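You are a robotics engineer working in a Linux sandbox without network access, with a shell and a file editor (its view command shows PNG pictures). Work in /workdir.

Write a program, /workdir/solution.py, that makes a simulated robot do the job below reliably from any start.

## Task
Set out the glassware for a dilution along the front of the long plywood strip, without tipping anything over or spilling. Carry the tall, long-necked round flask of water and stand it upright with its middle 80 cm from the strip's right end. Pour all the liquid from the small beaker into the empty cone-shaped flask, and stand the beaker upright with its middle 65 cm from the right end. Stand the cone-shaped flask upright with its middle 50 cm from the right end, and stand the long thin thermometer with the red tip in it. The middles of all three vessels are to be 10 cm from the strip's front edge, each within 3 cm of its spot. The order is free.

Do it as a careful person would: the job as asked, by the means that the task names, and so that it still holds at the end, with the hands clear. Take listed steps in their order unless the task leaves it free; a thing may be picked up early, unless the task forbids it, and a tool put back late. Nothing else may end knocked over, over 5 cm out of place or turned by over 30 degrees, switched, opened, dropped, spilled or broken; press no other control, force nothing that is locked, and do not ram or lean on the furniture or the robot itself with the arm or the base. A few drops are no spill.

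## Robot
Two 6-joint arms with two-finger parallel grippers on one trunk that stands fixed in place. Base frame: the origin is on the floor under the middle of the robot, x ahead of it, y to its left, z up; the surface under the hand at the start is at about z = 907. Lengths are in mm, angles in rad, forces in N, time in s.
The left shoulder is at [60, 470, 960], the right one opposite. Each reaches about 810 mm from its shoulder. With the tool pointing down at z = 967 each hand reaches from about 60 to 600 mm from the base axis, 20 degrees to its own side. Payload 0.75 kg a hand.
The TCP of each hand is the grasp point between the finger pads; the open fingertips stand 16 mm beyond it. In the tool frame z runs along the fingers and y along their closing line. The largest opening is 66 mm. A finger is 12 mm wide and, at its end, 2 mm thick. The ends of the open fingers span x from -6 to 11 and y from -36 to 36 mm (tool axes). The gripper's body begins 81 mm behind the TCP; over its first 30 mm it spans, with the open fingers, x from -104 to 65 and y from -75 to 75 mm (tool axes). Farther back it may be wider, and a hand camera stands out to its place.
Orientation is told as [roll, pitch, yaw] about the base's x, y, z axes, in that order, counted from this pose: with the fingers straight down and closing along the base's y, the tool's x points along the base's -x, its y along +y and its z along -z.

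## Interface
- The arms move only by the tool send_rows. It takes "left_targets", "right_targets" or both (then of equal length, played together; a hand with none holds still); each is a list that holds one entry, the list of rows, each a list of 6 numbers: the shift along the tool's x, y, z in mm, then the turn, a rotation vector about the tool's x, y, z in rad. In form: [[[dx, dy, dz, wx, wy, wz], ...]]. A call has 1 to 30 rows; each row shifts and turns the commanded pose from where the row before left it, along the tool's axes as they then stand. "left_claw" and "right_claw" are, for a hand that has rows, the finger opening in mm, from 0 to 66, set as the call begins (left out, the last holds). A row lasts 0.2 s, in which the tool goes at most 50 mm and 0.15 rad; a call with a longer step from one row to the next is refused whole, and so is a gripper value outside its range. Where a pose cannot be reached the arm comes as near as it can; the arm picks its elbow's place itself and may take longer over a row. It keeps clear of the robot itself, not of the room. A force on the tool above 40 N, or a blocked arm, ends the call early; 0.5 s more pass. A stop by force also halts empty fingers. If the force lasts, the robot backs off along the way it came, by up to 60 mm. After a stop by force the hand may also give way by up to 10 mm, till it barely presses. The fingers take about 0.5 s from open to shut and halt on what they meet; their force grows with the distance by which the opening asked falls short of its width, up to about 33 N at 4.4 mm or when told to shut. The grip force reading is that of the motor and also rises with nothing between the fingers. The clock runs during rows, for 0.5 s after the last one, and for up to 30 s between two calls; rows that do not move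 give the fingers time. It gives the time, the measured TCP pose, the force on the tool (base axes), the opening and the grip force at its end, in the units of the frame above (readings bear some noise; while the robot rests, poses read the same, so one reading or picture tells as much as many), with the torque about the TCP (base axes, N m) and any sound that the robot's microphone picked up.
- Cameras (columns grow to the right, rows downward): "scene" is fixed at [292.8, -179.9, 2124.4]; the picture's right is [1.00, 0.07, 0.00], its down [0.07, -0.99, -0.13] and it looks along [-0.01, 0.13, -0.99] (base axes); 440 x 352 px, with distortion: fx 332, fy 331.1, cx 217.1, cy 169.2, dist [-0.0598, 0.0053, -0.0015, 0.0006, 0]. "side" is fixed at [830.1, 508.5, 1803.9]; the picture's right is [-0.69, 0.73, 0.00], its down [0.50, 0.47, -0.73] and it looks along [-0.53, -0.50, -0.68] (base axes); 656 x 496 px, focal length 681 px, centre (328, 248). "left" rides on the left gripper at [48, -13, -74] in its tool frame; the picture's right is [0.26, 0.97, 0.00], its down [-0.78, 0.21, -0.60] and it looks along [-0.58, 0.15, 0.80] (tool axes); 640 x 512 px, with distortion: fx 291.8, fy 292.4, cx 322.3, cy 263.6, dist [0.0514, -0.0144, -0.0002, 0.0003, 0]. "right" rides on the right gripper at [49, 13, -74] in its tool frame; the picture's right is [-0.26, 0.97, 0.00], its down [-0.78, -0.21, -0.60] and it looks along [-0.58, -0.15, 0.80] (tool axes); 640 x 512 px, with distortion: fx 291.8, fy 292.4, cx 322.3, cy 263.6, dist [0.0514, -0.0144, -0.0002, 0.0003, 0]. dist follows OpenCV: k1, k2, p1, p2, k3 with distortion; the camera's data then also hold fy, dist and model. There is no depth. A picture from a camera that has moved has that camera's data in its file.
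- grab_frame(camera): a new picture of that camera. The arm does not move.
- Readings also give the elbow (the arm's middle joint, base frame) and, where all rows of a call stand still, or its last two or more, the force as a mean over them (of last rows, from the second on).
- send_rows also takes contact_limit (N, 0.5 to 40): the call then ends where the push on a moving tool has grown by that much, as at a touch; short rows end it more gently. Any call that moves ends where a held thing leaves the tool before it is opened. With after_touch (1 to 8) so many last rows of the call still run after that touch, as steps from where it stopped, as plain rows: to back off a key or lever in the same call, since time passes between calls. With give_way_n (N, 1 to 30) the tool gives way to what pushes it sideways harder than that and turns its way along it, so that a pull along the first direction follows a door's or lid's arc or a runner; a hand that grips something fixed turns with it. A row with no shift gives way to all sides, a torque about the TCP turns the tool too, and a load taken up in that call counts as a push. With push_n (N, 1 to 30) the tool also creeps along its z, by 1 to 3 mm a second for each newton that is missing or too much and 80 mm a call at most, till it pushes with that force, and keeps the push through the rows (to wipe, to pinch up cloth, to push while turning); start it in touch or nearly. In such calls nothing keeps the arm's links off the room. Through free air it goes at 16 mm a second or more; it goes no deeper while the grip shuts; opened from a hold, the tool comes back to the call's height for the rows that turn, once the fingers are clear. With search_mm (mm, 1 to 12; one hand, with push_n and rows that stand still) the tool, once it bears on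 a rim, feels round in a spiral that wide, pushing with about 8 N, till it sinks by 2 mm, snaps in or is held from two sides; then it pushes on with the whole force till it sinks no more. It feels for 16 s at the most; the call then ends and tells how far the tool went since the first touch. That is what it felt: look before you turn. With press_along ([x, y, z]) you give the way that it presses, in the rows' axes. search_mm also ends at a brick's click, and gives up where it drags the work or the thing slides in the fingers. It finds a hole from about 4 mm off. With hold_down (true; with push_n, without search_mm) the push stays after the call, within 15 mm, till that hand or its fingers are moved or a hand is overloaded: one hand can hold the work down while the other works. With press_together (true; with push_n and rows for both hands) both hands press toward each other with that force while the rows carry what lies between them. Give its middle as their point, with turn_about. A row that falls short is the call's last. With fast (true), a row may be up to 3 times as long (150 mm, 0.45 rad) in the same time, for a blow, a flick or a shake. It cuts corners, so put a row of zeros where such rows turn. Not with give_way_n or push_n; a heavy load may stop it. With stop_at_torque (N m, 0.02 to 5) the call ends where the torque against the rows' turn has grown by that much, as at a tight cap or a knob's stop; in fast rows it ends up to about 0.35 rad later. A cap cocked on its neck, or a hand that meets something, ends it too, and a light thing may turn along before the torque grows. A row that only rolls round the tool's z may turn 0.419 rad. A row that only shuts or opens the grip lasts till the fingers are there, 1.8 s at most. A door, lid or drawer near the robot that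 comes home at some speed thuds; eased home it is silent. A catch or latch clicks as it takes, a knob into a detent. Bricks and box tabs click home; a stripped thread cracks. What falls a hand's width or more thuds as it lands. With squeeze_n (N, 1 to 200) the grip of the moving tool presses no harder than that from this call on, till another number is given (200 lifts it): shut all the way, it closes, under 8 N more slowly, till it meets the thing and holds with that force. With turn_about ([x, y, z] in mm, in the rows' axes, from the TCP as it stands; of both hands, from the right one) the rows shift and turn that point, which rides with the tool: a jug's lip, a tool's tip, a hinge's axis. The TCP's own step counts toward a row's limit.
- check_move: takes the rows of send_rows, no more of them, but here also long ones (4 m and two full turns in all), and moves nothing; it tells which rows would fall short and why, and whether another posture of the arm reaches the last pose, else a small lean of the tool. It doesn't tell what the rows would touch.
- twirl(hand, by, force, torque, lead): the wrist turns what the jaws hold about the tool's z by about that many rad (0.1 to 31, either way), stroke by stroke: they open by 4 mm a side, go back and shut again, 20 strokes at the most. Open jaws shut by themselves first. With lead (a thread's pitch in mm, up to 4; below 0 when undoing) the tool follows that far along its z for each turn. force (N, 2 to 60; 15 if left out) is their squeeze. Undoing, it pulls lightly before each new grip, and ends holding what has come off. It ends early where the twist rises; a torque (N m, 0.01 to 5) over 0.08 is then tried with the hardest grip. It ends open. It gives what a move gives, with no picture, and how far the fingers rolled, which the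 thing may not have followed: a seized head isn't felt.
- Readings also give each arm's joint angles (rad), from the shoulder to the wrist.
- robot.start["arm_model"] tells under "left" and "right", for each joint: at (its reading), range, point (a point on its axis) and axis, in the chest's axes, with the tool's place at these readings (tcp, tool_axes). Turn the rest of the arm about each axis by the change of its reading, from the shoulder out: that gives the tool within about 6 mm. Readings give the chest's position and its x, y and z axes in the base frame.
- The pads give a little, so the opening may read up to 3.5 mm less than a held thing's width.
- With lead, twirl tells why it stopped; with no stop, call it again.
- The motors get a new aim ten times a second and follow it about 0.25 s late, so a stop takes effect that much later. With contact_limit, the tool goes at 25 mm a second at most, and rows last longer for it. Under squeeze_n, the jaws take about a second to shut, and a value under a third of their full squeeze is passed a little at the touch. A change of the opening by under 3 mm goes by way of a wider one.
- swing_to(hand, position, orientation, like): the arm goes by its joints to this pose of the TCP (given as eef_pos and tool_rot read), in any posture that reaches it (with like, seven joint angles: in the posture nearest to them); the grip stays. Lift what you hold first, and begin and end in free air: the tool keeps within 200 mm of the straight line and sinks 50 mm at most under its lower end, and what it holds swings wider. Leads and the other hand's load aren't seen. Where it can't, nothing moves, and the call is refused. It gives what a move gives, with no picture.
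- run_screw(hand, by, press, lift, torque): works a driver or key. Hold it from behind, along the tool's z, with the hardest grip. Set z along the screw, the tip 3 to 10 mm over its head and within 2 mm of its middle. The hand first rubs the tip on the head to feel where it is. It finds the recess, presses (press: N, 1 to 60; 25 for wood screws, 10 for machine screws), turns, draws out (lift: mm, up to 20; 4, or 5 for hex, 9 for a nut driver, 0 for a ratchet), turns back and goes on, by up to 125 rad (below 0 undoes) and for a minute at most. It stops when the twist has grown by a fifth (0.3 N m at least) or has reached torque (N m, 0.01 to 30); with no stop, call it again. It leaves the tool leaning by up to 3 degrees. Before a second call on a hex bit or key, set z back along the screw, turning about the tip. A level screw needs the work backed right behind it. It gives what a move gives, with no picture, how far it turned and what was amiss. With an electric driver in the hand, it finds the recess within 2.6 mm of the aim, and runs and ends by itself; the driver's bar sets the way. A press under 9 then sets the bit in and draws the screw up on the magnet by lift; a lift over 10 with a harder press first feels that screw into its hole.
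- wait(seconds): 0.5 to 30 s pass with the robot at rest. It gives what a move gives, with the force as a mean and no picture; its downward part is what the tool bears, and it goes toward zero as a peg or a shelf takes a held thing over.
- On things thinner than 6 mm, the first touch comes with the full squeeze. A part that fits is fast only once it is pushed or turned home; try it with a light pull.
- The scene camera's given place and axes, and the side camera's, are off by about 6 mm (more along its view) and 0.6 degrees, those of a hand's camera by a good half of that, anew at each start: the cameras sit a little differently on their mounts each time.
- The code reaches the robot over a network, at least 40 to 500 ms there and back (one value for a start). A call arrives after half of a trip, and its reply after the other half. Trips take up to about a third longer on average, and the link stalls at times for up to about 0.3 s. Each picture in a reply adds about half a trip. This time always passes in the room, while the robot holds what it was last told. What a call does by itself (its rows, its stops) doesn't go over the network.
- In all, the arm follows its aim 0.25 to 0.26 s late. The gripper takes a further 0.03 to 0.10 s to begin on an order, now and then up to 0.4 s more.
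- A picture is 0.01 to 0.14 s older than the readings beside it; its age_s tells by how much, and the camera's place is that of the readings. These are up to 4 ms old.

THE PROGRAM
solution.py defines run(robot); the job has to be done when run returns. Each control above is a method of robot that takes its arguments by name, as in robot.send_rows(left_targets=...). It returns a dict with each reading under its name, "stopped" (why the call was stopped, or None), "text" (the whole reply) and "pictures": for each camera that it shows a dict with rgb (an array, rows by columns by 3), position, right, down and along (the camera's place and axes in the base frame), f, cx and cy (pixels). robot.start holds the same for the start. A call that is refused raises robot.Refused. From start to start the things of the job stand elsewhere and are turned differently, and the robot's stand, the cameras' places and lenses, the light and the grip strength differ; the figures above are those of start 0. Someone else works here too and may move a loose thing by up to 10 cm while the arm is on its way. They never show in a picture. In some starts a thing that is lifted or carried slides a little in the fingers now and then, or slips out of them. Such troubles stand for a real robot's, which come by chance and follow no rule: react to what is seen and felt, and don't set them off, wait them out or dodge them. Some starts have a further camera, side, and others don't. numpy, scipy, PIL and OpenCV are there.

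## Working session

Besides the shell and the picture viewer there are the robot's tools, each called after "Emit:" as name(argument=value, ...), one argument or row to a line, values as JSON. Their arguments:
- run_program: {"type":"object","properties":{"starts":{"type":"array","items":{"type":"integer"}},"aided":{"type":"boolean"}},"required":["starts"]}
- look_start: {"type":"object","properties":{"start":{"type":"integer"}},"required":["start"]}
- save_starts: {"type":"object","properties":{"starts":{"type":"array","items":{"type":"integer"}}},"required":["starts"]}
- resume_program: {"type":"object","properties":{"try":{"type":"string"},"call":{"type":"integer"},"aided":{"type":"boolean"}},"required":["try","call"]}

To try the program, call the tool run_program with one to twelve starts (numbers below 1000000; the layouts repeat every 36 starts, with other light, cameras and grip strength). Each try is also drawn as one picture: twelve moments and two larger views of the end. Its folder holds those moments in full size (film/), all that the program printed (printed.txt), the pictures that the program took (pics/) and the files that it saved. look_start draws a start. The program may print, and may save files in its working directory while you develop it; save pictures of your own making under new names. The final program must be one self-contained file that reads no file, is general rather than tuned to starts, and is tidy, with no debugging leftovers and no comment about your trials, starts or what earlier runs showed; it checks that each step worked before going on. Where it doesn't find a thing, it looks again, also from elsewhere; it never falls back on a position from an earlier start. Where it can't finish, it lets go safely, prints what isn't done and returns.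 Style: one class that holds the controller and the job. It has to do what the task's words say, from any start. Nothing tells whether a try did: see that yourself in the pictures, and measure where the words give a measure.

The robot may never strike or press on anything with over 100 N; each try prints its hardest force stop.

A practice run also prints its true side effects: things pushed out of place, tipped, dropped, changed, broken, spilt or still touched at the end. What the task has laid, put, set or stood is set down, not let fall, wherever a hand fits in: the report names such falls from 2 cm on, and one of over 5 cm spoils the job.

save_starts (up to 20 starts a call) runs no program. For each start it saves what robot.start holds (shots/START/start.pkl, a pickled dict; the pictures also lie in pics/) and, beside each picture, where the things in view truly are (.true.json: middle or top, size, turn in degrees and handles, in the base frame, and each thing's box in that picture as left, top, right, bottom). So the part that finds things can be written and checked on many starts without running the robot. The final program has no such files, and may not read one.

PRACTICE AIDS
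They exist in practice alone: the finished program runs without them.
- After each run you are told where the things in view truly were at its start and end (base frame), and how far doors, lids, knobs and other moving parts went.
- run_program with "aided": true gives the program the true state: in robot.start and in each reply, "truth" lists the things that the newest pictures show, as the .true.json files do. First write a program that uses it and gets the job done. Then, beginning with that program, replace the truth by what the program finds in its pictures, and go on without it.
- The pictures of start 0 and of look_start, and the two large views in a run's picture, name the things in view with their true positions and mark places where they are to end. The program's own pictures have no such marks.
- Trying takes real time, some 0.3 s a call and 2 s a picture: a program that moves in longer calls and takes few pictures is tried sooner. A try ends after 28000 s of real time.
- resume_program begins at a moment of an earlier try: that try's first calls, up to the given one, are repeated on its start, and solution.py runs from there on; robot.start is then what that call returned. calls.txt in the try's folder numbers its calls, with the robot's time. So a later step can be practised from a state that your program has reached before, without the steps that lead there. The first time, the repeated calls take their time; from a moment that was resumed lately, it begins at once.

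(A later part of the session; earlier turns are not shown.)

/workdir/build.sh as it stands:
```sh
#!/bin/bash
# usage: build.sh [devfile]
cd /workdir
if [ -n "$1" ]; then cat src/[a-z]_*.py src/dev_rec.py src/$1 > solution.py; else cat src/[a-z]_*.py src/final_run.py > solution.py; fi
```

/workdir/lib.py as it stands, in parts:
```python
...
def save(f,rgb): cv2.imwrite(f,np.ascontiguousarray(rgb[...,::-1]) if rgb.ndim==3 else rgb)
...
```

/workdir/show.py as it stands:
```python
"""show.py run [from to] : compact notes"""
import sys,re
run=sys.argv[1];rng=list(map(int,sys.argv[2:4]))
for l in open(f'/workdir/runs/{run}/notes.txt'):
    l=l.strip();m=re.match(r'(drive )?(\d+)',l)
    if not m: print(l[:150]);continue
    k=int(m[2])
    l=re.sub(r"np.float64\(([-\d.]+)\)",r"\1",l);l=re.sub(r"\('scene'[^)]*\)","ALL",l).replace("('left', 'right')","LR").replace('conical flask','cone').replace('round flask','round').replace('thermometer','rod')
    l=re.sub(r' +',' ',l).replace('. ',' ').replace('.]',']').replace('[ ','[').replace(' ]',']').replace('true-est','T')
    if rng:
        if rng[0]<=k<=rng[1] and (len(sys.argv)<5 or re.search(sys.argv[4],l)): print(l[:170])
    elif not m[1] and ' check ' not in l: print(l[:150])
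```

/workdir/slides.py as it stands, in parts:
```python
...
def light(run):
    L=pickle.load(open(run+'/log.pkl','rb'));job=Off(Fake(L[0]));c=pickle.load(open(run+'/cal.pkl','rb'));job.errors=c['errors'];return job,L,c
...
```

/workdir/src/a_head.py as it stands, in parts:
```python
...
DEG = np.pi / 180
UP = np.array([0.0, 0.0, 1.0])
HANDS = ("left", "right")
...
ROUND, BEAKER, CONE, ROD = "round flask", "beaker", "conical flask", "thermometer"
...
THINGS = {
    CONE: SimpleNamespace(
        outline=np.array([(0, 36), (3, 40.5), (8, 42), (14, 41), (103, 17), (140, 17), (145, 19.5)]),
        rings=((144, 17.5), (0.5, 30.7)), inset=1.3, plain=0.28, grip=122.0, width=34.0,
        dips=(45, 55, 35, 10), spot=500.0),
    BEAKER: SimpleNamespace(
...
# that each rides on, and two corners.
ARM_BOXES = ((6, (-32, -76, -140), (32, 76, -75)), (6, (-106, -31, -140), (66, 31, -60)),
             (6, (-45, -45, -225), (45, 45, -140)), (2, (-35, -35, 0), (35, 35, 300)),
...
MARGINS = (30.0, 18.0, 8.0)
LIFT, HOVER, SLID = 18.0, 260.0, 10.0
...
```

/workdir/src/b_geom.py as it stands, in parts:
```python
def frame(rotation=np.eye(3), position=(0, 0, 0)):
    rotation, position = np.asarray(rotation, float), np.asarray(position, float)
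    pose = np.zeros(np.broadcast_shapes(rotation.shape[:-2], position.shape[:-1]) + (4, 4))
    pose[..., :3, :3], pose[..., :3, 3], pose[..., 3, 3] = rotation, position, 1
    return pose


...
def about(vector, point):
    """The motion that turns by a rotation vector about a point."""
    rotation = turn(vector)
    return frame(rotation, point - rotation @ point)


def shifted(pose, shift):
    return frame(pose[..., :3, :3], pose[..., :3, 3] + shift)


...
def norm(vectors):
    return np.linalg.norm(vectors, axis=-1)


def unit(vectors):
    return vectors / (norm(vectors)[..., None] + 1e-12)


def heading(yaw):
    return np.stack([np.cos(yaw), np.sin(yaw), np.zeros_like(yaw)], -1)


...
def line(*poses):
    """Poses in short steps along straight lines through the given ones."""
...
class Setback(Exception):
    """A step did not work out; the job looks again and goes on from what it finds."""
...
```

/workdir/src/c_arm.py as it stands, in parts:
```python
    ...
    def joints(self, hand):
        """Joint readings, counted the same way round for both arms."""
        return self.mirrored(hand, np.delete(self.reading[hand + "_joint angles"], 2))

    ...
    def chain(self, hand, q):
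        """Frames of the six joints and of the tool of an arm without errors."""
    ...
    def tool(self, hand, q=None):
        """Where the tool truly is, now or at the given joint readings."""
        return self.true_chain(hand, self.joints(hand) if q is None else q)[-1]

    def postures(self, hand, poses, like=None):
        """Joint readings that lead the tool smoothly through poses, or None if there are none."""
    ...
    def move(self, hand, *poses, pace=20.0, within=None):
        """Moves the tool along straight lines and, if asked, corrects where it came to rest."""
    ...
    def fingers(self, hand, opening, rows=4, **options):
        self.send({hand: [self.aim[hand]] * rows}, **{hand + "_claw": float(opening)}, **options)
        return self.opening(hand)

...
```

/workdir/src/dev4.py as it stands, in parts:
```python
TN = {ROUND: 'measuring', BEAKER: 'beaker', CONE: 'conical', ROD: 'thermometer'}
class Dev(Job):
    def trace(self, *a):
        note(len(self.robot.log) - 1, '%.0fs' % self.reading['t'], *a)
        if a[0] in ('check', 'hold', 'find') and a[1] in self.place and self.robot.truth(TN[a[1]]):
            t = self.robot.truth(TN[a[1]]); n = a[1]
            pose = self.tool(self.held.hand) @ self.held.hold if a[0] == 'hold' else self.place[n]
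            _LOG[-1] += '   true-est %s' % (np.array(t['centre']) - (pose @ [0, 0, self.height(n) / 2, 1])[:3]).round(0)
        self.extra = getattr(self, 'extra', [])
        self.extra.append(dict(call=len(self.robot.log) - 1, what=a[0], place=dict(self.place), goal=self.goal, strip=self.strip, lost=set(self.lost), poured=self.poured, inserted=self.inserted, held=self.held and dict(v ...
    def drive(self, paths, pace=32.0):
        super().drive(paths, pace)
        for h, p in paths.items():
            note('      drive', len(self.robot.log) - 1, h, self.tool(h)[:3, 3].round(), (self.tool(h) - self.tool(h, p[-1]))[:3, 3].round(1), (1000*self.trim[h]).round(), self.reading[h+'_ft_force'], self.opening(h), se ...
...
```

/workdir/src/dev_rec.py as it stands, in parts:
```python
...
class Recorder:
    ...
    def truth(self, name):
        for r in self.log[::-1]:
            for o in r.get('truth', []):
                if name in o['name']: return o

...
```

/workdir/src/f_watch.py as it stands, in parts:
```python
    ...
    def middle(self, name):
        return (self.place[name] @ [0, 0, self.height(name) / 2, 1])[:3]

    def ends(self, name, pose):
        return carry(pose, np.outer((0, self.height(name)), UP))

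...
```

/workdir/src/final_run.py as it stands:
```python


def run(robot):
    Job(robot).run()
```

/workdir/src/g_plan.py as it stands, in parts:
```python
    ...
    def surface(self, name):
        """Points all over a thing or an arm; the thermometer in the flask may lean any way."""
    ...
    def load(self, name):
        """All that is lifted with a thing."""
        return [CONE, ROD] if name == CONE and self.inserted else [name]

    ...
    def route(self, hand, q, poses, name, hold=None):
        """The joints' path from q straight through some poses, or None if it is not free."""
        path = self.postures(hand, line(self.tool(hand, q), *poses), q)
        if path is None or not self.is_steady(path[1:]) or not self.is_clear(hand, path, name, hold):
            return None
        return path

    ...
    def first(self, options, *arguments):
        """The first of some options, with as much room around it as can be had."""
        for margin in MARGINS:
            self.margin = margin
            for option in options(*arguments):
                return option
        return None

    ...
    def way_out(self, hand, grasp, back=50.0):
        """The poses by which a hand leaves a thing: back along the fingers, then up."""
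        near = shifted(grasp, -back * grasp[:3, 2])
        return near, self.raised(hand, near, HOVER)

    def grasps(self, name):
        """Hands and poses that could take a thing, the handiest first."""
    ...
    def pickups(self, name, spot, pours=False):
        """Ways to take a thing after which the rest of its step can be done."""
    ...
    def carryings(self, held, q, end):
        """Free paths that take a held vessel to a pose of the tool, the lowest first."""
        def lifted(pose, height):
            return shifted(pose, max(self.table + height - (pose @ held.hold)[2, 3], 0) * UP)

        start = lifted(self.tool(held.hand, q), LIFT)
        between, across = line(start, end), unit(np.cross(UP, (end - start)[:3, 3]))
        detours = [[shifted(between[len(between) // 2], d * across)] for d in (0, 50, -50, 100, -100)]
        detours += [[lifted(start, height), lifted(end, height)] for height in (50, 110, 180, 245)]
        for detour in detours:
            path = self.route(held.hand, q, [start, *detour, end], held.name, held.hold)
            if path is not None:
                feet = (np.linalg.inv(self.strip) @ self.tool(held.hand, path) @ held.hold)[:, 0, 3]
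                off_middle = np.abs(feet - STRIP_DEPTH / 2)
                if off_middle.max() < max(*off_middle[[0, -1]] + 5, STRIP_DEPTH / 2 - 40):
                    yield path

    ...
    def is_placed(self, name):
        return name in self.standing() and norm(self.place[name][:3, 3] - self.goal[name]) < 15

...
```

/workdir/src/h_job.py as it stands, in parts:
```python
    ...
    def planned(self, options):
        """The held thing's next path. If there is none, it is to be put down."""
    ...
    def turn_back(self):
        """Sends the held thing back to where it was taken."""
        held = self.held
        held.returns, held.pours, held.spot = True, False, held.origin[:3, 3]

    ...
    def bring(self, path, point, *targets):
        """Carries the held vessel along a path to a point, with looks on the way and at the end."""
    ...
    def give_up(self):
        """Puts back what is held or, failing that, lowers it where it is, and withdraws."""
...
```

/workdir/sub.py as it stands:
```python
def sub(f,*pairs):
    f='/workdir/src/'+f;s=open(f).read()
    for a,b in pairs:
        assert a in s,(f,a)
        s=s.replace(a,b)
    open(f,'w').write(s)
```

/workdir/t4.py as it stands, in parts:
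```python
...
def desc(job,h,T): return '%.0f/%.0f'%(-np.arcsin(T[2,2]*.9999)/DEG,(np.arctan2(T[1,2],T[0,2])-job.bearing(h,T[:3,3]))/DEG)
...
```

```bash
cd /workdir && export OMP_NUM_THREADS=1 OPENBLAS_NUM_THREADS=1; python - <<'EOF'
from sub import sub
sub('g_plan.py',('''        """Free paths that take a held vessel to a pose of the tool, the lowest first."""
        def lifted(pose, height):
            return shifted(pose, max(self.table + height - (pose @ held.hold)[2, 3], 0) * UP)

        start = lifted(self.tool(held.hand, q), LIFT)
        between, across = line(start, end), unit(np.cross(UP, (end - start)[:3, 3]))
        detours = [[shifted(between[len(between) // 2], d * across)] for d in (0, 50, -50, 100, -100)]
        detours += [[lifted(start, height), lifted(end, height)] for height in (50, 110, 180, 245)]
''','''        """Free paths that take a held vessel to a pose of the tool.

        They keep it just over the table; only where room is short may it pass over other things.
        """
        def lifted(pose, height, least=0.0):
            return shifted(pose, max(self.table + height - (pose @ held.hold)[2, 3], least) * UP)

        start = lifted(self.tool(held.hand, q), LIFT)
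        low = line(lifted(start, LIFT, -np.inf), lifted(end, LIFT, -np.inf))
        half, across = (len(low) - 1) // 2, unit(np.cross(UP, (end - start)[:3, 3]))
        detours = [[low[min(cut, half)], shifted(low[half], d * across), low[-1 - min(cut, half)]]
                   for d in (0, 50, -50, 100, -100) for cut in (1, 4)]
        if self.margin < MARGINS[0]:
            detours += [[], [lifted(start, 110), lifted(end, 110)]]
        if self.margin < MARGINS[1]:
            detours += [[lifted(start, height), lifted(end, height)] for height in (180, 245)]
'''))
EOF
./build.sh dev4.py; python t16.py 0 36; python t16.py 36 144 | tr -s ' ' | grep -oE '[0-9]+ [0-9]+s mv [^s]*(FAIL|tr)' | grep -E 'FAIL|m8|PARK|m18'
```

```text
0 0s bl 64 64|cr 0|rl 0|tr                       1 0s br 64 54|cr 0|rl 0|tr
2 0s br 64 54|cr 0|rl 0|tr                       3 0s br 64 54|cr 0|rl 0|tr
4 0s br 75 54|cr 0|rl 0|tr                       5 2s bl 0|br 64 54|cr 0|rl 0|tr
6 1s br 65 54|cr 0|rl 0|tr                       7 2s cr 0|bl 64 65|rl 0|tr
8 0s br 64 54|cr 0|rl 0|tr                       9 3s bl 0|br 72 60|cr 0|rl 0|tr
10 0s br 64 54|cr 0|rl 0|tr                      11 1s br 75 54|cr 0|rl 0|tr
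12 0s bl 75 60|cr 0|rl 0|tr                      13 0s bl 64 54|rl 0|tr
14 0s br 64 54|cr 0|rl 0|tr                      15 1s cr 0|bl 64 65|rl 0|tr
16 0s bl 64 54|cr 0|rl 0|tr                      17 2s cr 0|bl 64 60|rl 0|tr
18 2s cr 0|bl 66 60|rl 0|tr                      19 1s cr 0|bl 64 54|rl 0|tr
20 0s br 75 54|cr 0|rl 0|tr                      21 0s cr 0|bl 64 54|rl 0|tr
22 0s bl 76 59|cr 0|rl 0|tr                      23 1s br 64 54|cr 0|rl 0|tr
24 0s bl 75 60|cr 0|rl 0|tr                      25 3s cr 0|bl 67 56|rl 0|tr
26 0s br 76 54|cr 0|rl 0|tr                      27 0s br 75 54|cr 0|rl 0|tr
28 2s cr 0|bl 64 57|rl 0|tr                      29 0s bl 76 65|cr 0|rl 0|tr
30 0s bl 64 54|cr 0|rl 0|tr                      31 0s br 64 54|cr 0|rl 0|tr
32 1s bl 70 65|cr 0|rl 0|tr                      33 0s bl 64 64|cr 0|rl 0|tr
34 0s br 64 54|cr 0|rl 0|tr                      35 0s bl 69 59|cr 0|rl 0|tr
43 2s mv r|bl m18 145 141|cr 0|rl 0|tr
66 38s mv t|bl 64 54|cr m18 0|rl 0|tr
81 5s mv c|cr m18 0|bl 0|br 72 60|rl 0|tr
90 7s mv r|cr m18 0|rl 0|bl 66 56|tr
93 26s mv t|bl 0|br 64 54|rl 0|tr|FAIL
138 9s mv r|bl m18 310 254|cr 0|rl 0|tr
```

```bash
cd /workdir && export OMP_NUM_THREADS=1 OPENBLAS_NUM_THREADS=1; cat > t17.py <<'EOF'
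"""planner on recombined layouts"""
import t16,t4
from t16 import *
J=[t4.mk(i) for i in range(36)]
def gaps(job): return [min(norm((job.surface(a)[:,None]-job.surface(b))[...,:2]).min() for b in THINGS if b!=a) for a in THINGS]
def goalgap(job): return norm((job.surface(ROD)-job.goal[CONE])[:,:2]).min()
def mk(i):
    rng=np.random.default_rng(i);job=t4.mk(i%36)
    while True:
        for n in THINGS:
            o=J[rng.integers(36)];job.place[n]=shifted(o.place[n],(job.strip-o.strip)[:3,3]+[*rng.uniform(-12,12,2),0])
        m=job.middle(ROD);job.place[ROD]=about(rng.uniform(0,7)*UP,m)@job.place[ROD]
        x=job.ends(ROD,job.place[ROD])[:,0]-job.strip[0,3]
        if min(gaps(job))>35 and x.min()>-45 and x.max()<400: return job
def one(i):
    t16.mk=lambda _:mk(i)
    return str(i)+t16.one(0)[1:]+' gg%.0f'%goalgap(mk(i))
if __name__=='__main__':
    if len(sys.argv)<2:
        print(np.sort([min(gaps(j)) for j in J]).round()[:8],np.sort([goalgap(j) for j in J]).round()[:12])
        for n in THINGS: P=np.array([j.middle(n)-j.strip[:3,3] for j in J]);print(n,P.min(0),P.max(0))
        X=np.array([j.ends(ROD,j.place[ROD])[:,0]-j.strip[0,3] for j in J]);print(X.min(),X.max());print(sorted({tuple(j.strip[:2,3].astype(int).tolist()) for j in J}))
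    else:
        with mp.Pool(2) as p: R=p.map(one,range(*map(int,sys.argv[1:3])),1)
        print(len(R));[print(r) for r in R if 'm8' in r or 'm18' in r or 'FAIL' in r or 'PARK' in r or 'tr|' in r or 'tl' in r]
EOF
python t17.py; timeout 550 python t17.py 0 200
```

```text
[39. 44. 47. 47. 51. 54. 56. 59.] [ 78.  87.  89. 104. 107. 124. 126. 133. 137. 139. 140. 146.]
conical flask [ 87.  367.   72.5] [248.  543.   72.5]
beaker [ 68. 555.  36.] [268. 734.  36.]
round flask [ 54. 749. 105.] [ 254. 1004.  105.]
thermometer [ 43. 185.   5.] [252. 362.   5.]
-39.634607538973626 399.24407751714966
[(238, -623), (238, -573), (238, -523), (288, -623), (288, -573), (288, -523), (288, -423), (338, -573), (338, -473)]
200
56 2s bl m18 64 55|cr 0|rl 0|tr gg155
60 5s br 75 54|cr m8 0|rl 0|tr m8 gg47
66 3s bl m18 292 138|cr 0|rl 0|tr gg196
71 3s br 72 54|cr m18 0|rl 0|tr m18 gg57
116 4s cr m18 0|bl m18 102 54|rl 0|tr gg246
171 26s br 64 54|rl 0|tr|FAIL gg45
178 5s rl m18 0|bl m18 215 263|cr 0|tr gg266
```

```bash
cd /workdir && export OMP_NUM_THREADS=1 OPENBLAS_NUM_THREADS=1; cat > t18.py <<'EOF'
from t4 import *
for i in range(0,36,2):
    job=mk(i);job.poured=job.inserted=True
    for n in (BEAKER,ROUND): job.place[n]=frame(position=job.goal[n])
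    job.margin=30;cnt={}
    for hand,grasp in job.grasps(CONE):
        q=job.postures(hand,grasp);d=round(-np.arcsin(grasp[2,2])/DEG)
        if q is None: continue
        out=job.route(hand,q[0],job.way_out(hand,grasp),CONE)
        cnt.setdefault(d,[]).append(-1 if out is None else round(job.gaps(hand,out,[CONE,ROD],None).min()))
    H=job.first(job.pickups,CONE,job.goal[CONE])
    print(i,{d:max(v) for d,v in cnt.items()},H and (job.margin,desc(job,H.hand,H.grasp)))
EOF
python t18.py; python - <<'EOF'
from t17 import *
j=mk(171);print(j.place[CONE][:3,3],j.goal[CONE])
j=t4.mk(93%36);print(j.place[CONE][:3,3],j.goal[CONE])
EOF
```

```text
0 {45: 0, 55: 0, 35: 0, 10: 6} None
2 {45: 0, 55: 0, 35: 0, 10: 6} None
4 {45: 0, 55: 0, 35: 0, 10: 6} None
6 {45: 0, 55: 0, 35: 0, 10: 6} None
8 {45: 0, 55: 0, 35: 0, 10: 6} None
10 {45: 0, 55: 0, 35: 0, 10: 6} None
12 {45: 0, 55: 0, 35: 0, 10: 6} None
14 {45: 0, 55: 0, 35: 0, 10: 6} None
16 {45: 0, 55: 0, 35: 0, 10: 6} None
18 {45: 0, 35: 0, 10: 6} None
20 {45: 0, 55: 0, 35: 0, 10: 6} None
22 {45: 0, 55: 0, 35: 0, 10: 6} None
24 {45: 0, 55: 0, 35: 0, 10: 6} None
26 {45: 0, 55: 0, 35: 0, 10: 6} None
28 {45: 0, 55: 0, 35: 0, 10: 6} None
30 {45: 0, 55: 0, 35: 0, 10: 6} None
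32 {45: 0, 55: 0, 35: 0, 10: 6} None
34 {45: 0, 55: 0, 35: 0, 10: 6} None
[432.22 -75.98 907.  ] [338. -73. 907.]
[ 440. -120.  907.] [338. -73. 907.]
```

```bash
cd /workdir && export OMP_NUM_THREADS=1 OPENBLAS_NUM_THREADS=1; python - <<'EOF'
from sub import sub
sub('a_head.py',('(66, 31, -60)','(66, 31, -68)'))
EOF
./build.sh dev4.py; python t18.py | cut -c1-80 | paste - -; python t17.py 171 172; python t16.py 92 94
```

```text
0 {45: 0, 55: 0, 35: 0, 10: 12} (30.0, '10/-20')	2 {45: 0, 55: 0, 35: 0, 10: 12} (30.0, '10/-20')
4 {45: 0, 55: 0, 35: 0, 10: 12} (30.0, '10/-20')	6 {45: 0, 55: 0, 35: 0, 10: 12} (30.0, '10/-20')
8 {45: 0, 55: 0, 35: 0, 10: 12} (30.0, '10/-20')	10 {45: 0, 55: 0, 35: 0, 10: 12} (30.0, '10/-20')
12 {45: 0, 55: 0, 35: 0, 10: 12} (30.0, '10/-20')	14 {45: 0, 55: 0, 35: 0, 10: 12} (30.0, '10/-20')
16 {45: 0, 55: 0, 35: 0, 10: 12} (30.0, '10/-20')	18 {45: 0, 35: 0, 10: 12} (30.0, '10/-20')
20 {45: 0, 55: 0, 35: 0, 10: 12} (30.0, '10/-20')	22 {45: 0, 55: 0, 35: 0, 10: 12} (30.0, '10/-20')
24 {45: 0, 55: 0, 35: 0, 10: 12} (30.0, '10/-20')	26 {45: 0, 55: 0, 35: 0, 10: 12} (30.0, '10/-20')
28 {45: 0, 55: 0, 35: 0, 10: 12} (30.0, '10/-20')	30 {45: 0, 55: 0, 35: 0, 10: 12} (30.0, '10/-20')
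32 {45: 0, 55: 0, 35: 0, 10: 12} (30.0, '10/-20')	34 {45: 0, 55: 0, 35: 0, 10: 12} (30.0, '10/-20')
1
171 17s br 64 54|rl 0|tr|cr 0 gg45
92 0s mv b|br 64 54|cr 0|rl 0|tr                 93 17s mv t|bl 0|br 64 54|rl 0|tr|cr 0
```

```bash
cd /workdir && export OMP_NUM_THREADS=1 OPENBLAS_NUM_THREADS=1; cat > mkdev5.py <<'EOF'
import sys,lib
sc=dict(a.split('=') for a in sys.argv[1:])
table={tuple(round(x) for x in lib.load(int(k)%36)[1]['small beaker']['centre'][:2]):v for k,v in sc.items()}
open('src/dev5.py','w').write(open('src/dev4.py').read()+'''

SCEN = %r
Dev4 = Dev
class Dev(Dev4):
    def __init__(self, robot):
        super().__init__(robot)
        c = robot.truth('beaker')['centre']
        self.scen = next((v for k, v in SCEN.items() if abs(k[0] - c[0]) + abs(k[1] - c[1]) < 4), '').split(',')
        print('scenario', self.scen); self.blind = 0
    def once(self, s):
        if s in self.scen:
            self.scen.remove(s); self.trace('INJECT', s); return True
    def choose_step(self):
        if self.poured and self.is_placed(BEAKER) and self.once('rodfirst'):
            return self.first(self.pickups, ROD, None)
        step = super().choose_step()
        n = step.name
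        if self.once('move' + n[0]):
            o = self.place[n]; rng = np.random.default_rng(len(self.robot.log))
            for _ in range(60):
                self.place[n] = shifted(o, rng.uniform(25, 100) * heading(np.array(rng.uniform(0, 7))))
                if not 50 < (self.middle(n) - self.strip[:3, 3])[0] < 250: continue
                self.margin = 30.0
                fake = next(self.pickups(n, step.spot, step.pours), None)
                if fake:
                    p = self.route(fake.hand, self.postures(fake.hand, fake.grasp)[0], self.way_out(fake.hand, fake.grasp), n)
                    f, self.place[n] = self.place[n], o
                    if self.gaps(fake.hand, p[4:], [n]).min() > 8:
                        self.place[n] = f; self.blind = 2; self.trace('FAKE', (f - o)[:3, 3]); return fake
            self.place[n] = o
        return step
    def check(self, *a):
        if self.blind:
            self.blind -= 1; return []
        return super().check(*a)
    def drop(self):
        h = self.held.hand
        self.fingers(h, 30, rows=2); self.fingers(h, 0, rows=4)
        raise Setback('dropped')
    def insert(self):
        h = self.held.hand
        if self.once('droplow'): self.drop()
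        if self.once('drophigh'):
            p = self.planned(self.insertions); self.drive({h: p[:int(0.6 * len(p))]}, 22); self.drop()
        if self.once('dropmid'):
            self.move(h, shifted(self.tool(h), 80 * UP)); self.drop()
        if self.once('laydown'):
            self.drive({h: self.planned(self.insertions)}, 22); self.turn_back(); raise Setback('back')
        super().insert()
    def pour(self):
        if self.once('giveup'):
            there, tip = self.planned(self.pourings); self.bring(there, self.middle(CONE), CONE); self.give_up(); raise Setback('resume')
        super().pour()
''' % table)
EOF
python mkdev5.py 39=rodfirst 46=rodfirst 41=laydown 42=droplow,dropmid 43=drophigh 44=giveup,laydown 45=moveb,movec,mover,movet 47=moveb,movec,mover,movet 48=drophigh 50=moveb,movec,mover,movet && ./build.sh dev5.py && python -c "import solution"
```

```text
(no output)
```

Emit:
run_program(
  starts=[39,41,42,43,44,45,46,47,48,50],
  aided=true,
)

```text
start 39: the program ran to its end; ended at 333 s after 219 calls; force stops 1, the hardest at 40 N; side effects: none; picture: runs/015_start39/film.png
truly, at the start (base frame, mm): small beaker middle [435.0, 62.0, 944.0], turned -15.0 degrees; conical flask middle [505.0, -103.0, 979.0], turned -56.0 degrees; plywood front strip top [421.0, 65.0, 907.0], turned -90.0 degrees; measuring flask middle [534.0, 425.0, 1012.0], turned -2.0 degrees; lab thermometer middle [413.0, -299.0, 912.0], turned 134.0 degrees; white data connector middle [564.0, -468.0, 910.0], turned -85.0 degrees
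truly, at the end (base frame, mm): small beaker middle [389.0, 76.0, 944.0], turned -49.0 degrees; conical flask middle [391.0, -73.0, 979.0], turned -52.0 degrees; plywood front strip top [421.0, 65.0, 907.0], turned -90.0 degrees; measuring flask middle [388.0, 227.0, 1012.0], turned -34.0 degrees; lab thermometer middle [402.0, -73.0, 1060.0], turned -8.0 degrees; white data connector middle [564.0, -468.0, 910.0], turned -85.0 degrees
truly, parts that move: hotplate power switch turns from -12 (shut) to 12 (open) degrees: 12 at the start, 12 to 12 on the way, 12 at the end; stir knob turns from 0 (shut) to 270 (open) degrees: 0 at the start, 0 to 0 on the way, 0 at the end; heat knob turns from 0 (shut) to 270 (open) degrees: 0 at the start, 0 to 0 on the way, 0 at the end; vial drawer of the chromatograph slides from 0 (shut) to 110 (open) mm: 0 at the start, 0 to 0 on the way, 0 at the end; clamp jaw turns from -3 (shut) to 25 (open) degrees: -0.8 at the start, -0.8 to -0.8 on the way, -0.8 at the end; chromatograph power switch turns from -12 (shut) to 12 (open) degrees: 12 at the start, 12 to 12 on the way, 12 at the end
scenario ['rodfirst']
Setback: a move ended early: stopped in row 3 (right hand): the force on the tool passed its limit at 40 N (the readings are from after the stop); the commanded pose is now the measured one
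The glassware is set out.

start 41: the program ran to its end; ended at 394 s after 309 calls; force stops 0; side effects: none; picture: runs/015_start41/film.png
truly, at the start (base frame, mm): small beaker middle [420.0, 34.0, 944.0], turned 102.0 degrees; conical flask middle [419.0, -80.0, 979.0], turned -155.0 degrees; plywood front strip top [421.0, 115.0, 907.0], turned -90.0 degrees; measuring flask middle [361.0, 312.0, 1012.0], turned 7.0 degrees; lab thermometer middle [398.0, -295.0, 912.0], turned -62.0 degrees; white data connector middle [564.0, -418.0, 910.0], turned -85.0 degrees
truly, at the end (base frame, mm): small beaker middle [393.0, 126.0, 944.0], turned 103.0 degrees; conical flask middle [389.0, -23.0, 979.0], turned -142.0 degrees; plywood front strip top [421.0, 115.0, 907.0], turned -90.0 degrees; measuring flask middle [388.0, 277.0, 1012.0], turned -1.0 degrees; lab thermometer middle [387.0, -12.0, 1060.0], turned 107.0 degrees; white data connector middle [564.0, -418.0, 910.0], turned -85.0 degrees
truly, parts that move: hotplate power switch turns from -12 (shut) to 12 (open) degrees: 12 at the start, 12 to 12 on the way, 12 at the end; stir knob turns from 0 (shut) to 270 (open) degrees: 0 at the start, 0 to 0 on the way, 0 at the end; heat knob turns from 0 (shut) to 270 (open) degrees: 0 at the start, 0 to 0 on the way, 0 at the end
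scenario ['laydown']
Setback: back
The glassware is set out.

start 42: the program ran to its end; ended at 446 s after 306 calls; force stops 0; side effects: none; picture: runs/015_start42/film.png
truly, at the start (base frame, mm): small beaker middle [331.0, 68.0, 944.0], turned 165.0 degrees; conical flask middle [429.0, -3.0, 979.0], turned -104.0 degrees; plywood front strip top [371.0, 115.0, 907.0], turned -90.0 degrees; measuring flask middle [446.0, 226.0, 1012.0], turned 163.0 degrees; lab thermometer middle [311.0, -260.0, 912.0], turned 85.0 degrees; white data connector middle [514.0, -418.0, 910.0], turned -85.0 degrees; paper label middle [651.0, 505.0, 921.0], turned -90.0 degrees
truly, at the end (base frame, mm): small beaker middle [342.0, 128.0, 944.0], turned 147.0 degrees; conical flask middle [341.0, -24.0, 979.0], turned -96.0 degrees; plywood front strip top [371.0, 115.0, 907.0], turned -90.0 degrees; measuring flask middle [340.0, 273.0, 1012.0], turned 159.0 degrees; lab thermometer middle [330.0, -23.0, 1060.0], turned 156.0 degrees; white data connector middle [514.0, -418.0, 910.0], turned -85.0 degrees; paper label middle [651.0, 505.0, 921.0], turned -90.0 degrees
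truly, parts that move: hotplate power switch turns from -12 (shut) to 12 (open) degrees: 12 at the start, 12 to 12 on the way, 12 at the end; stir knob turns from 0 (shut) to 270 (open) degrees: 0 at the start, 0 to 0 on the way, 0 at the end; heat knob turns from 0 (shut) to 270 (open) degrees: 0 at the start, 0 to 0 on the way, 0 at the end; clamp jaw turns from -3 (shut) to 25 (open) degrees: -0.8 at the start, -0.8 to -0.8 on the way, -0.8 at the end
scenario ['droplow', 'dropmid']
Setback: the round flask has slid in the fingers
Setback: dropped
Setback: dropped
The glassware is set out.

start 43: the program ran to its end; ended at 398 s after 293 calls; force stops 0; side effects: none; picture: runs/015_start43/film.png
truly, at the start (base frame, mm): small beaker middle [499.0, 153.0, 944.0], turned -51.0 degrees; conical flask middle [420.0, -74.0, 979.0], turned 104.0 degrees; plywood front strip top [421.0, 115.0, 907.0], turned -90.0 degrees; measuring flask middle [529.0, 326.0, 1012.0], turned -94.0 degrees; lab thermometer middle [526.0, -161.0, 912.0], turned -97.0 degrees; white data connector middle [564.0, -418.0, 910.0], turned -85.0 degrees
truly, at the end (base frame, mm): small beaker middle [388.0, 127.0, 944.0], turned -75.0 degrees; conical flask middle [389.0, -24.0, 979.0], turned 115.0 degrees; plywood front strip top [421.0, 115.0, 907.0], turned -90.0 degrees; measuring flask middle [385.0, 279.0, 1012.0], turned -122.0 degrees; lab thermometer middle [383.0, -15.0, 1060.0], turned 131.0 degrees; white data connector middle [564.0, -418.0, 910.0], turned -85.0 degrees
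truly, parts that move: hotplate power switch turns from -12 (shut) to 12 (open) degrees: 12 at the start, 12 to 12 on the way, 12 at the end; stir knob turns from 0 (shut) to 270 (open) degrees: 0 at the start, 0 to 0 on the way, 0 at the end; heat knob turns from 0 (shut) to 270 (open) degrees: 0 at the start, 0 to 0 on the way, 0 at the end
scenario ['drophigh']
Setback: dropped
The glassware is set out.

start 44: the program ran to its end; ended at 414 s after 323 calls; force stops 0; side effects: none; picture: runs/015_start44/film.png
truly, at the start (base frame, mm): small beaker middle [485.0, 1.0, 944.0], turned 82.0 degrees; conical flask middle [559.0, -130.0, 979.0], turned 8.0 degrees; plywood front strip top [471.0, 65.0, 907.0], turned -90.0 degrees; measuring flask middle [592.0, 322.0, 1012.0], turned 142.0 degrees; lab thermometer middle [496.0, -347.0, 912.0], turned 68.0 degrees; white data connector middle [614.0, -468.0, 910.0], turned -85.0 degrees
truly, at the end (base frame, mm): small beaker middle [438.0, 75.0, 944.0], turned 62.0 degrees; conical flask middle [436.0, -77.0, 979.0], turned 22.0 degrees; plywood front strip top [471.0, 65.0, 907.0], turned -90.0 degrees; measuring flask middle [436.0, 225.0, 1012.0], turned 121.0 degrees; lab thermometer middle [441.0, -87.0, 1060.0], turned -57.0 degrees; white data connector middle [614.0, -468.0, 910.0], turned -85.0 degrees
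truly, parts that move: heat knob turns from 0 (shut) to 270 (open) degrees: 0 at the start, 0 to 0 on the way, 0 at the end; stir knob turns from 0 (shut) to 270 (open) degrees: 0 at the start, 0 to 0 on the way, 0 at the end; hotplate power switch turns from -12 (shut) to 12 (open) degrees: 12 at the start, 12 to 12 on the way, 12 at the end; clamp jaw turns from -3 (shut) to 25 (open) degrees: -0.8 at the start, -0.8 to -0.8 on the way, -0.8 at the end
scenario ['giveup', 'laydown']
Setback: the beaker has slid in the fingers
Setback: the beaker hangs too low in the fingers to pour from it
Setback: the beaker has slid in the fingers
Setback: the beaker has slid in the fingers
Setback: the beaker hangs too low in the fingers to pour from it
Setback: back
The glassware is set out.

start 45: the program ran to its end; ended at 570 s after 313 calls; force stops 0; side effects: none; picture: runs/015_start45/film.png
truly, at the start (base frame, mm): small beaker middle [494.0, 17.0, 944.0], turned 62.0 degrees; conical flask middle [354.0, -82.0, 979.0], turned -18.0 degrees; plywood front strip top [371.0, 65.0, 907.0], turned -90.0 degrees; measuring flask middle [312.0, 276.0, 1012.0], turned 175.0 degrees; lab thermometer middle [390.0, -349.0, 912.0], turned -87.0 degrees; white data connector middle [514.0, -468.0, 910.0], turned -85.0 degrees; paper label middle [651.0, 455.0, 921.0], turned -90.0 degrees
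truly, at the end (base frame, mm): small beaker middle [339.0, 74.0, 944.0], turned 76.0 degrees; conical flask middle [336.0, -76.0, 979.0], turned -12.0 degrees; plywood front strip top [371.0, 65.0, 907.0], turned -90.0 degrees; measuring flask middle [335.0, 226.0, 1012.0], turned 164.0 degrees; lab thermometer middle [325.0, -79.0, 1061.0], turned -173.0 degrees; white data connector middle [514.0, -468.0, 910.0], turned -85.0 degrees; paper label middle [651.0, 455.0, 921.0], turned -90.0 degrees
truly, parts that move: hotplate power switch turns from -12 (shut) to 12 (open) degrees: 12 at the start, 12 to 12 on the way, 12 at the end; stir knob turns from 0 (shut) to 270 (open) degrees: 0 at the start, 0 to 0 on the way, 0 at the end; heat knob turns from 0 (shut) to 270 (open) degrees: 0 at the start, 0 to 0 on the way, 0 at the end
scenario ['moveb', 'movec', 'mover', 'movet']
Setback: not where it was: beaker
Setback: not where it was: conical flask
Setback: not where it was: round flask
Setback: not where it was: thermometer
The glassware is set out.

start 46: the program ran to its end; ended at 327 s after 219 calls; force stops 0; side effects: none; picture: runs/015_start46/film.png
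truly, at the start (base frame, mm): small beaker middle [492.0, -47.0, 944.0], turned -147.0 degrees; conical flask middle [529.0, -256.0, 979.0], turned 51.0 degrees; plywood front strip top [421.0, 15.0, 907.0], turned -90.0 degrees; measuring flask middle [476.0, 263.0, 1012.0], turned -66.0 degrees; lab thermometer middle [369.0, -369.0, 912.0], turned -69.0 degrees; white data connector middle [564.0, -518.0, 910.0], turned -85.0 degrees
truly, at the end (base frame, mm): small beaker middle [392.0, 29.0, 944.0], turned -159.0 degrees; conical flask middle [390.0, -120.0, 979.0], turned 71.0 degrees; plywood front strip top [421.0, 15.0, 907.0], turned -90.0 degrees; measuring flask middle [388.0, 178.0, 1012.0], turned -88.0 degrees; lab thermometer middle [397.0, -128.0, 1054.0], turned -46.0 degrees; white data connector middle [564.0, -518.0, 910.0], turned -85.0 degrees
truly, parts that move: heat knob turns from 0 (shut) to 270 (open) degrees: 0 at the start, 0 to 0 on the way, 0 at the end; stir knob turns from 0 (shut) to 270 (open) degrees: 0 at the start, 0 to 0 on the way, 0 at the end; hotplate power switch turns from -12 (shut) to 12 (open) degrees: 12 at the start, 12 to 12 on the way, 12 at the end; second tweezer leg turns from 0 (shut) to 4 (open) degrees: 0 at the start, 0 to 0 on the way, 0 at the end
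scenario ['rodfirst']
The glassware is set out.

start 47: the program ran to its end; ended at 346 s after 272 calls; force stops 0; side effects: none; picture: runs/015_start47/film.png
truly, at the start (base frame, mm): small beaker middle [453.0, 83.0, 944.0], turned -153.0 degrees; conical flask middle [434.0, -99.0, 979.0], turned -153.0 degrees; plywood front strip top [421.0, 65.0, 907.0], turned -90.0 degrees; measuring flask middle [342.0, 318.0, 1012.0], turned 19.0 degrees; lab thermometer middle [452.0, -356.0, 912.0], turned 63.0 degrees; white data connector middle [564.0, -468.0, 910.0], turned -85.0 degrees
truly, at the end (base frame, mm): small beaker middle [390.0, 76.0, 944.0], turned -163.0 degrees; conical flask middle [387.0, -73.0, 979.0], turned -150.0 degrees; plywood front strip top [421.0, 65.0, 907.0], turned -90.0 degrees; measuring flask middle [387.0, 226.0, 1012.0], turned 12.0 degrees; lab thermometer middle [387.0, -84.0, 1061.0], turned -101.0 degrees; white data connector middle [564.0, -468.0, 910.0], turned -85.0 degrees
truly, parts that move: hotplate power switch turns from -12 (shut) to 12 (open) degrees: 12 at the start, 12 to 12 on the way, 12 at the end; stir knob turns from 0 (shut) to 270 (open) degrees: 0 at the start, 0 to 0 on the way, 0 at the end; heat knob turns from 0 (shut) to 270 (open) degrees: 0 at the start, 0 to 0 on the way, 0 at the end
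scenario ['moveb', 'movec', 'mover', 'movet']
Setback: not where it was: beaker
Setback: not where it was: conical flask
Setback: not where it was: round flask
Setback: not where it was: thermometer
The glassware is set out.

start 48: the program ran to its end; ended at 326 s after 248 calls; force stops 0; side effects: none; picture: runs/015_start48/film.png
truly, at the start (base frame, mm): small beaker middle [383.0, 80.0, 944.0], turned -92.0 degrees; conical flask middle [408.0, -80.0, 979.0], turned -73.0 degrees; plywood front strip top [421.0, 15.0, 907.0], turned -90.0 degrees; measuring flask middle [482.0, 334.0, 1012.0], turned -120.0 degrees; lab thermometer middle [357.0, -358.0, 912.0], turned 80.0 degrees; white data connector middle [564.0, -518.0, 910.0], turned -85.0 degrees
truly, at the end (base frame, mm): small beaker middle [391.0, 29.0, 944.0], turned -118.0 degrees; conical flask middle [390.0, -122.0, 979.0], turned -77.0 degrees; plywood front strip top [421.0, 15.0, 907.0], turned -90.0 degrees; measuring flask middle [388.0, 177.0, 1012.0], turned -152.0 degrees; lab thermometer middle [390.0, -133.0, 1060.0], turned -94.0 degrees; white data connector middle [564.0, -518.0, 910.0], turned -85.0 degrees
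truly, parts that move: hotplate power switch turns from -12 (shut) to 12 (open) degrees: 12 at the start, 12 to 12 on the way, 12 at the end; stir knob turns from 0 (shut) to 270 (open) degrees: 0 at the start, 0 to 0 on the way, 0 at the end; heat knob turns from 0 (shut) to 270 (open) degrees: 0 at the start, 0 to 0 on the way, 0 at the end
scenario ['drophigh']
Setback: dropped
The glassware is set out.

start 50: the program ran to its end; ended at 385 s after 315 calls; force stops 0; side effects: none; picture: runs/015_start50/film.png
truly, at the start (base frame, mm): small beaker middle [442.0, 114.0, 944.0], turned -50.0 degrees; conical flask middle [486.0, -114.0, 979.0], turned -7.0 degrees; plywood front strip top [371.0, 65.0, 907.0], turned -90.0 degrees; measuring flask middle [407.0, 412.0, 1012.0], turned -153.0 degrees; lab thermometer middle [476.0, -388.0, 912.0], turned 95.0 degrees; white data connector middle [514.0, -468.0, 910.0], turned -85.0 degrees; paper label middle [651.0, 455.0, 921.0], turned -90.0 degrees
truly, at the end (base frame, mm): small beaker middle [340.0, 77.0, 944.0], turned -94.0 degrees; conical flask middle [339.0, -75.0, 979.0], turned 12.0 degrees; plywood front strip top [371.0, 65.0, 907.0], turned -90.0 degrees; measuring flask middle [340.0, 225.0, 1012.0], turned -180.0 degrees; lab thermometer middle [332.0, -82.0, 1060.0], turned -131.0 degrees; white data connector middle [514.0, -468.0, 910.0], turned -85.0 degrees; paper label middle [651.0, 455.0, 921.0], turned -90.0 degrees
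truly, parts that move: stir knob turns from 0 (shut) to 270 (open) degrees: 0 at the start, 0 to 0 on the way, 0 at the end; heat knob turns from 0 (shut) to 270 (open) degrees: 0 at the start, 0 to 0 on the way, 0 at the end; hotplate power switch turns from -12 (shut) to 12 (open) degrees: 12 at the start, 12 to 12 on the way, 12 at the end; clamp jaw turns from -3 (shut) to 25 (open) degrees: -0.8 at the start, -0.8 to -0.8 on the way, -0.8 at the end; second tweezer leg turns from 0 (shut) to 4 (open) degrees: 0 at the start, 0 to 0 on the way, 0 at the end
scenario ['moveb', 'movec', 'mover', 'movet']
Setback: not where it was: beaker
Setback: not where it was: conical flask
Setback: not where it was: round flask
Setback: not where it was: thermometer
The glassware is set out.
```

```bash
cd /workdir; export OMP_NUM_THREADS=1 OPENBLAS_NUM_THREADS=1; python slides.py runs/015_* 2>&1 | grep -v "mean force" | cut -c1-160 | head -40; k=$(python show.py 015_start39 | grep -m1 SETBACK | cut -d' ' -f1); python show.py 015_start39 $((k-14)) $((k+3)) 'drive.*right|SETB|STEP'; python show.py 015_start44 | sed -n 6,32p; python - <<'EOF'
from slides import *
job,L,c=light('runs/015_start46');last=None
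for k,x in enumerate(L):
    T={o['name']:o for o in x.get('truth',[])}
    if x.get('pictures') and TN[ROD] in T and TN[CONE] in T:
        a=(T[TN[ROD]]['centre'],T[TN[CONE]]['centre'])
        if a!=last: print(k,a)
        last=a
EOF
```

```text
015_start39 158 161 thermometer MOVED [11. 17. 11.] foot 14.0 tilt 89 
015_start39 163 165 thermometer MOVED [-117.   26.    5.] foot 20.0 tilt 89 
015_start39 167 180 thermometer MOVED [  6.  -2. -17.] foot 3.0 tilt 91 
015_start42 58 60 beaker held 15s [8. 1. 3.] foot 115.0 tilt 44 49.0
015_start42 146 round flask low after lift 4.0 1
015_start42 149 151 round flask held 7s [ 6. -0.  6.] foot 7.0 tilt 1 20.9
015_start42 232 242 thermometer MOVED [-8.  2.  0.] foot 0.0 tilt 90 
015_start43 206 [('heard', 'thud')]
015_start43 202 211 thermometer MOVED [ 1. 20.  1.] foot 0.0 tilt 180 
015_start44 50 52 beaker held 5s [29.  2. 18.] foot 61.0 tilt 14 49.6
015_start44 91 beaker low after lift 2.0 0
015_start45 113 115 beaker held 18s [ 5.  2. -1.] foot 118.0 tilt 46 49.7
015_start45 144 148 conical flask MOVED [4. 3. 3.] foot -2.0 tilt 4 
015_start45 154 158 conical flask MOVED [-5. -3. -3.] foot 0.0 tilt 0 
015_start46 160 163 thermometer MOVED [2. 3. 7.] foot 14.0 tilt 77 
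015_start46 165 167 thermometer MOVED [-63.  62.   3.] foot 18.0 tilt 77 
015_start46 169 171 thermometer MOVED [-74.  72.   2.] foot 19.0 tilt 78 
015_start46 173 185 thermometer MOVED [  1.   2. -18.] foot 2.0 tilt 78 
015_start48 143 145 round flask held 5s [ 2. -1.  5.] foot 10.0 tilt 1 20.8
015_start48 147 149 round flask held 8s [ 3. -0.  6.] foot 7.0 tilt 1 20.9
015_start48 190 [('heard', 'thud')]
015_start48 186 195 thermometer MOVED [-50. 143.   0.] foot -2.0 tilt 117 
015_start48 224 conical flask low after lift 0.0 0
015_start50 129 133 conical flask MOVED [-4. -2. -3.] foot 0.0 tilt 0 
drive 68 right [445 -34 1037] [1.3 -0.7 0.3] [-2 7 -5 0 1 -0] [-0.2, -4.9, 1.6] 48.9
drive 70 right [435 -15 953] [0.2 -1.2 0.7] [-3 7 -7 3 4 -4] [-10.6, -22.3, -1.1] 48.9
drive 74 right [389 79 953] [-0.6 1.2 1] [-3 8 -12 6 5 -4] [-9.1, -33.2, -4.2] 48.9
drive 78 right [390 78 944] [0.4 0.3 -2.8] [-2 8 -5 1 -1 -2] [1.4, 6.8, 1.9] 48.9
drive 79 right [390 79 942] [0.4 1.3 -1] [-2 14 -22 5 8 -8] [-10.6, -35.0, -2.9] 48.9
80 142s SETBACK a move ended early: stopped in row 3 (right hand): the force on the tool passed its limit at 40 N (the readings are from after the stop); the commanded po
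drive 81 right [390 78 969] [1.1 0.5 17.1] [-0 -13 -6 -3 1 -0] [-1.0, -5.0, -9.9] 48.9
32 63s STEP beaker right 30.0 True
50 80s hold beaker [-3 -0 4] [0 4 -0] 0.4 0.42 0.43 T [-1 2 3]
50 80s INJECT giveup
54 84s hold beaker [5 1 -20] [0 -10 0] 0.18 0.32 0.37 T [-2 5 -35]
54 84s SETBACK the beaker has slid in the fingers
54 84s SETBACK the beaker hangs too low in the fingers to pour from it
58 87s hold beaker [3 2 -15] [0 -7 0] 0.28 0.34 0.41 T [-3 3 -15]
58 87s SETBACK the beaker has slid in the fingers
62 90s hold beaker [-6 2 2] [-0 13 0] 0.42 0.34 0.34 T [-2 1 2]
75 107s STEP beaker right 30.0 True
93 126s hold beaker [-1 1 -14] [0 1 -0] 0.23 0.38 0.38 T [-1 2 -14]
93 126s SETBACK the beaker has slid in the fingers
93 126s SETBACK the beaker hangs too low in the fingers to pour from it
97 128s hold beaker [-0 -1 0] [0 -0 -0] 0.42 0.42 0.42 T [0 1 -0]
110 147s STEP beaker right 30.0 True
128 165s hold beaker [-3 1 2] [0 4 -0] 0.41 0.44 0.44 T [-1 2 2]
132 169s hold beaker [2 0 1] [0 -2 0] 0.51 0.54 0.54 T [0 2 1]
136 174s hold beaker [1 -1 -2] [-0 -1 0] 0.41 0.41 0.41 T [-1 3 -1]
143 198s tint 0.5 0.12
147 201s hold beaker [-1 1 -1] [0 1 0] 0.38 0.37 0.38 T [-1 2 -2]
151 204s hold beaker [-1 0 -1] [0 4 0] 0.38 0.36 0.4 T [-0 1 -2]
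164 223s STEP cone right 30.0 False
179 237s hold cone [2 1 3] [-0 -2 0] 0.35 0.34 0.35 T [-1 2 3]
183 240s hold cone [-4 1 1] [0 2 -0] 0.37 0.37 0.37 T [-1 1 0]
187 243s hold cone [11 -1 4] [0 -5 0] 0.39 0.41 0.41 T [-1 1 1]
200 259s STEP round left 30.0 False
215 273s hold round [4 -2 1] [-1 -2 0] 0.31 0.31 0.32 T [0 1 1]
0 ([369.0, -369.0, 912.0], [529.0, -256.0, 979.0])
122 ([529.0, -255.0, 1257.0], [529.0, -256.0, 979.0])
126 ([530.0, -249.0, 1218.0], [529.0, -256.0, 979.0])
127 ([530.0, -250.0, 1218.0], [529.0, -256.0, 979.0])
130 ([530.0, -247.0, 1178.0], [529.0, -256.0, 979.0])
132 ([530.0, -247.0, 1177.0], [529.0, -256.0, 979.0])
139 ([531.0, -267.0, 1060.0], [529.0, -256.0, 979.0])
163 ([533.0, -264.0, 1067.0], [528.0, -255.0, 992.0])
165 ([533.0, -264.0, 1067.0], [528.0, -254.0, 993.0])
167 ([470.0, -202.0, 1070.0], [463.0, -193.0, 995.0])
171 ([396.0, -130.0, 1072.0], [389.0, -122.0, 997.0])
185 ([397.0, -128.0, 1054.0], [390.0, -120.0, 979.0])
```

```bash
cd /workdir; export OMP_NUM_THREADS=1 OPENBLAS_NUM_THREADS=1; python show.py 015_start45 138 158 'cone|FAKE|SETB'; echo; python show.py 015_start50 112 135 'cone|FAKE|SETB'; for s in 45 47 50; do python show.py 015_start$s | grep -E 'FAKE|SETB' | cut -c1-50 | paste - -; done; cat > t19.py <<'EOF'
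from slides import *
import glob
R=[]
for r in sorted(glob.glob('runs/01[2-9]_*')):
    job,L,c=light(r)
    for k,x in enumerate(L):
        if 't' in x:
            job.reading=x
            for h in HANDS: q=job.joints(h);R.append((norm(np.array(x[h+'_ft_force'])),abs(q[4]),q[2],norm(job.chain(h,q)[4,:2,3]-job.shoulder[h][:2]),int(r[5:8]),int(r[14:]),k))
R=np.array(R);np.save('tmp/forces.npy',R)
for a,b in zip((0,.3,.4,.5,.6,.8,1.1),(.3,.4,.5,.6,.8,1.1,3)):
    F=R[(R[:,1]>=a)&(R[:,1]<b),0]
    if len(F): print(a,b,len(F),np.percentile(F,[50,90,99,100]))
print(R[np.argsort(-R[:,0])[:14]])
EOF
python t19.py
```

```text
144 267s check cone ALL [0 -1.5] 0.44 [0 -1.5] 0.44 T [-0 -1 5]
144 267s FAKE [-45.5 7.51 0]
144 267s STEP cone right 30.0 False
149 300s check cone LR [-3.75 -4.5] 0.08 [51 -3] 0.32 T [49 -5 8]
155 310s find cone 5 [360.5 -77.5 901.41] [0.12, 0.3, 0.14, 0.18] T [50 -4 8]
155 310s SETBACK not where it was: cone

118 174s check cone ALL [0 0.75] 0.45 [0 0.75] 0.45 T [-2 2 1]
118 174s FAKE [-0.57 -39.83 0]
118 174s STEP cone right 30.0 False
123 182s check cone LR [-0.75 6] 0.01 [3 43.5] 0.35 T [1 45 3]
130 189s find cone 6 [492.13 -109.22 905.58] [0.08, 0.29, 0.11, 0.17] T [2 45 4]
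130 189s SETBACK not where it was: cone
32 75s FAKE [-19.31 91.08 0]	43 97s SETBACK not where it was: beaker
144 267s FAKE [-45.5 7.51 0]	155 310s SETBACK not where it was: cone
192 362s FAKE [-12.02 61.79 0]	204 384s SETBACK not where it was: round
250 450s FAKE [66.16 -4.68 0]	261 474s SETBACK not where it was: rod
32 62s FAKE [-38.99 -43.31 0]	43 78s SETBACK not where it was: beaker
106 160s FAKE [-72.14 -14.79 0]	117 174s SETBACK not where it was: cone
155 213s FAKE [63.3 75.02 0]	166 228s SETBACK not where it was: round
212 276s FAKE [16.57 -71.93 0]	223 290s SETBACK not where it was: rod
33 63s FAKE [-6.67 -42.69 0]	45 79s SETBACK not where it was: beaker
118 174s FAKE [-0.57 -39.83 0]	130 189s SETBACK not where it was: cone
177 235s FAKE [-23.95 -39.01 0]	189 251s SETBACK not where it was: round
245 305s FAKE [-26.9 34.73 0]	257 320s SETBACK not where it was: rod
0.3 0.4 29 [10.38 15.01 16.28 16.5 ]
0.4 0.5 305 [ 8.52 15.18 19.62 28.92]
0.5 0.6 365 [ 8.29 18.31 21.91 24.91]
0.6 0.8 773 [ 8.32 16.12 26.85 31.98]
0.8 1.1 688 [12.51 23.83 32.33 39.55]
1.1 3 6906 [ 8.71 22.63 30.31 37.47]
[[ 39.55   1.09   0.73 526.5   13.    28.    78.  ]
 [ 37.47   1.18   0.76 512.94  12.    22.    63.  ]
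 [ 36.98   1.22   0.63 554.76  13.    33.    55.  ]
 [ 36.68   1.31   0.68 578.3   15.    39.    79.  ]
 [ 36.4    1.19   0.69 540.99  13.    28.    75.  ]
 [ 35.76   1.05   0.72 530.12  14.     7.    74.  ]
 [ 35.68   1.68   0.79 492.06  14.     3.   249.  ]
 [ 35.27   1.28   0.7  528.62  12.    22.    64.  ]
 [ 35.17   1.68   0.8  491.21  14.     3.   247.  ]
 [ 34.93   1.19   0.74 516.01  12.    22.    59.  ]
 [ 34.68   1.32   0.66 577.13  15.    39.    74.  ]
 [ 34.65   0.83   0.78 532.09  12.    18.    47.  ]
 [ 34.42   0.84   0.78 532.09  13.    18.    47.  ]
 [ 34.2    1.7    0.69 399.59  15.    42.    25.  ]]
```

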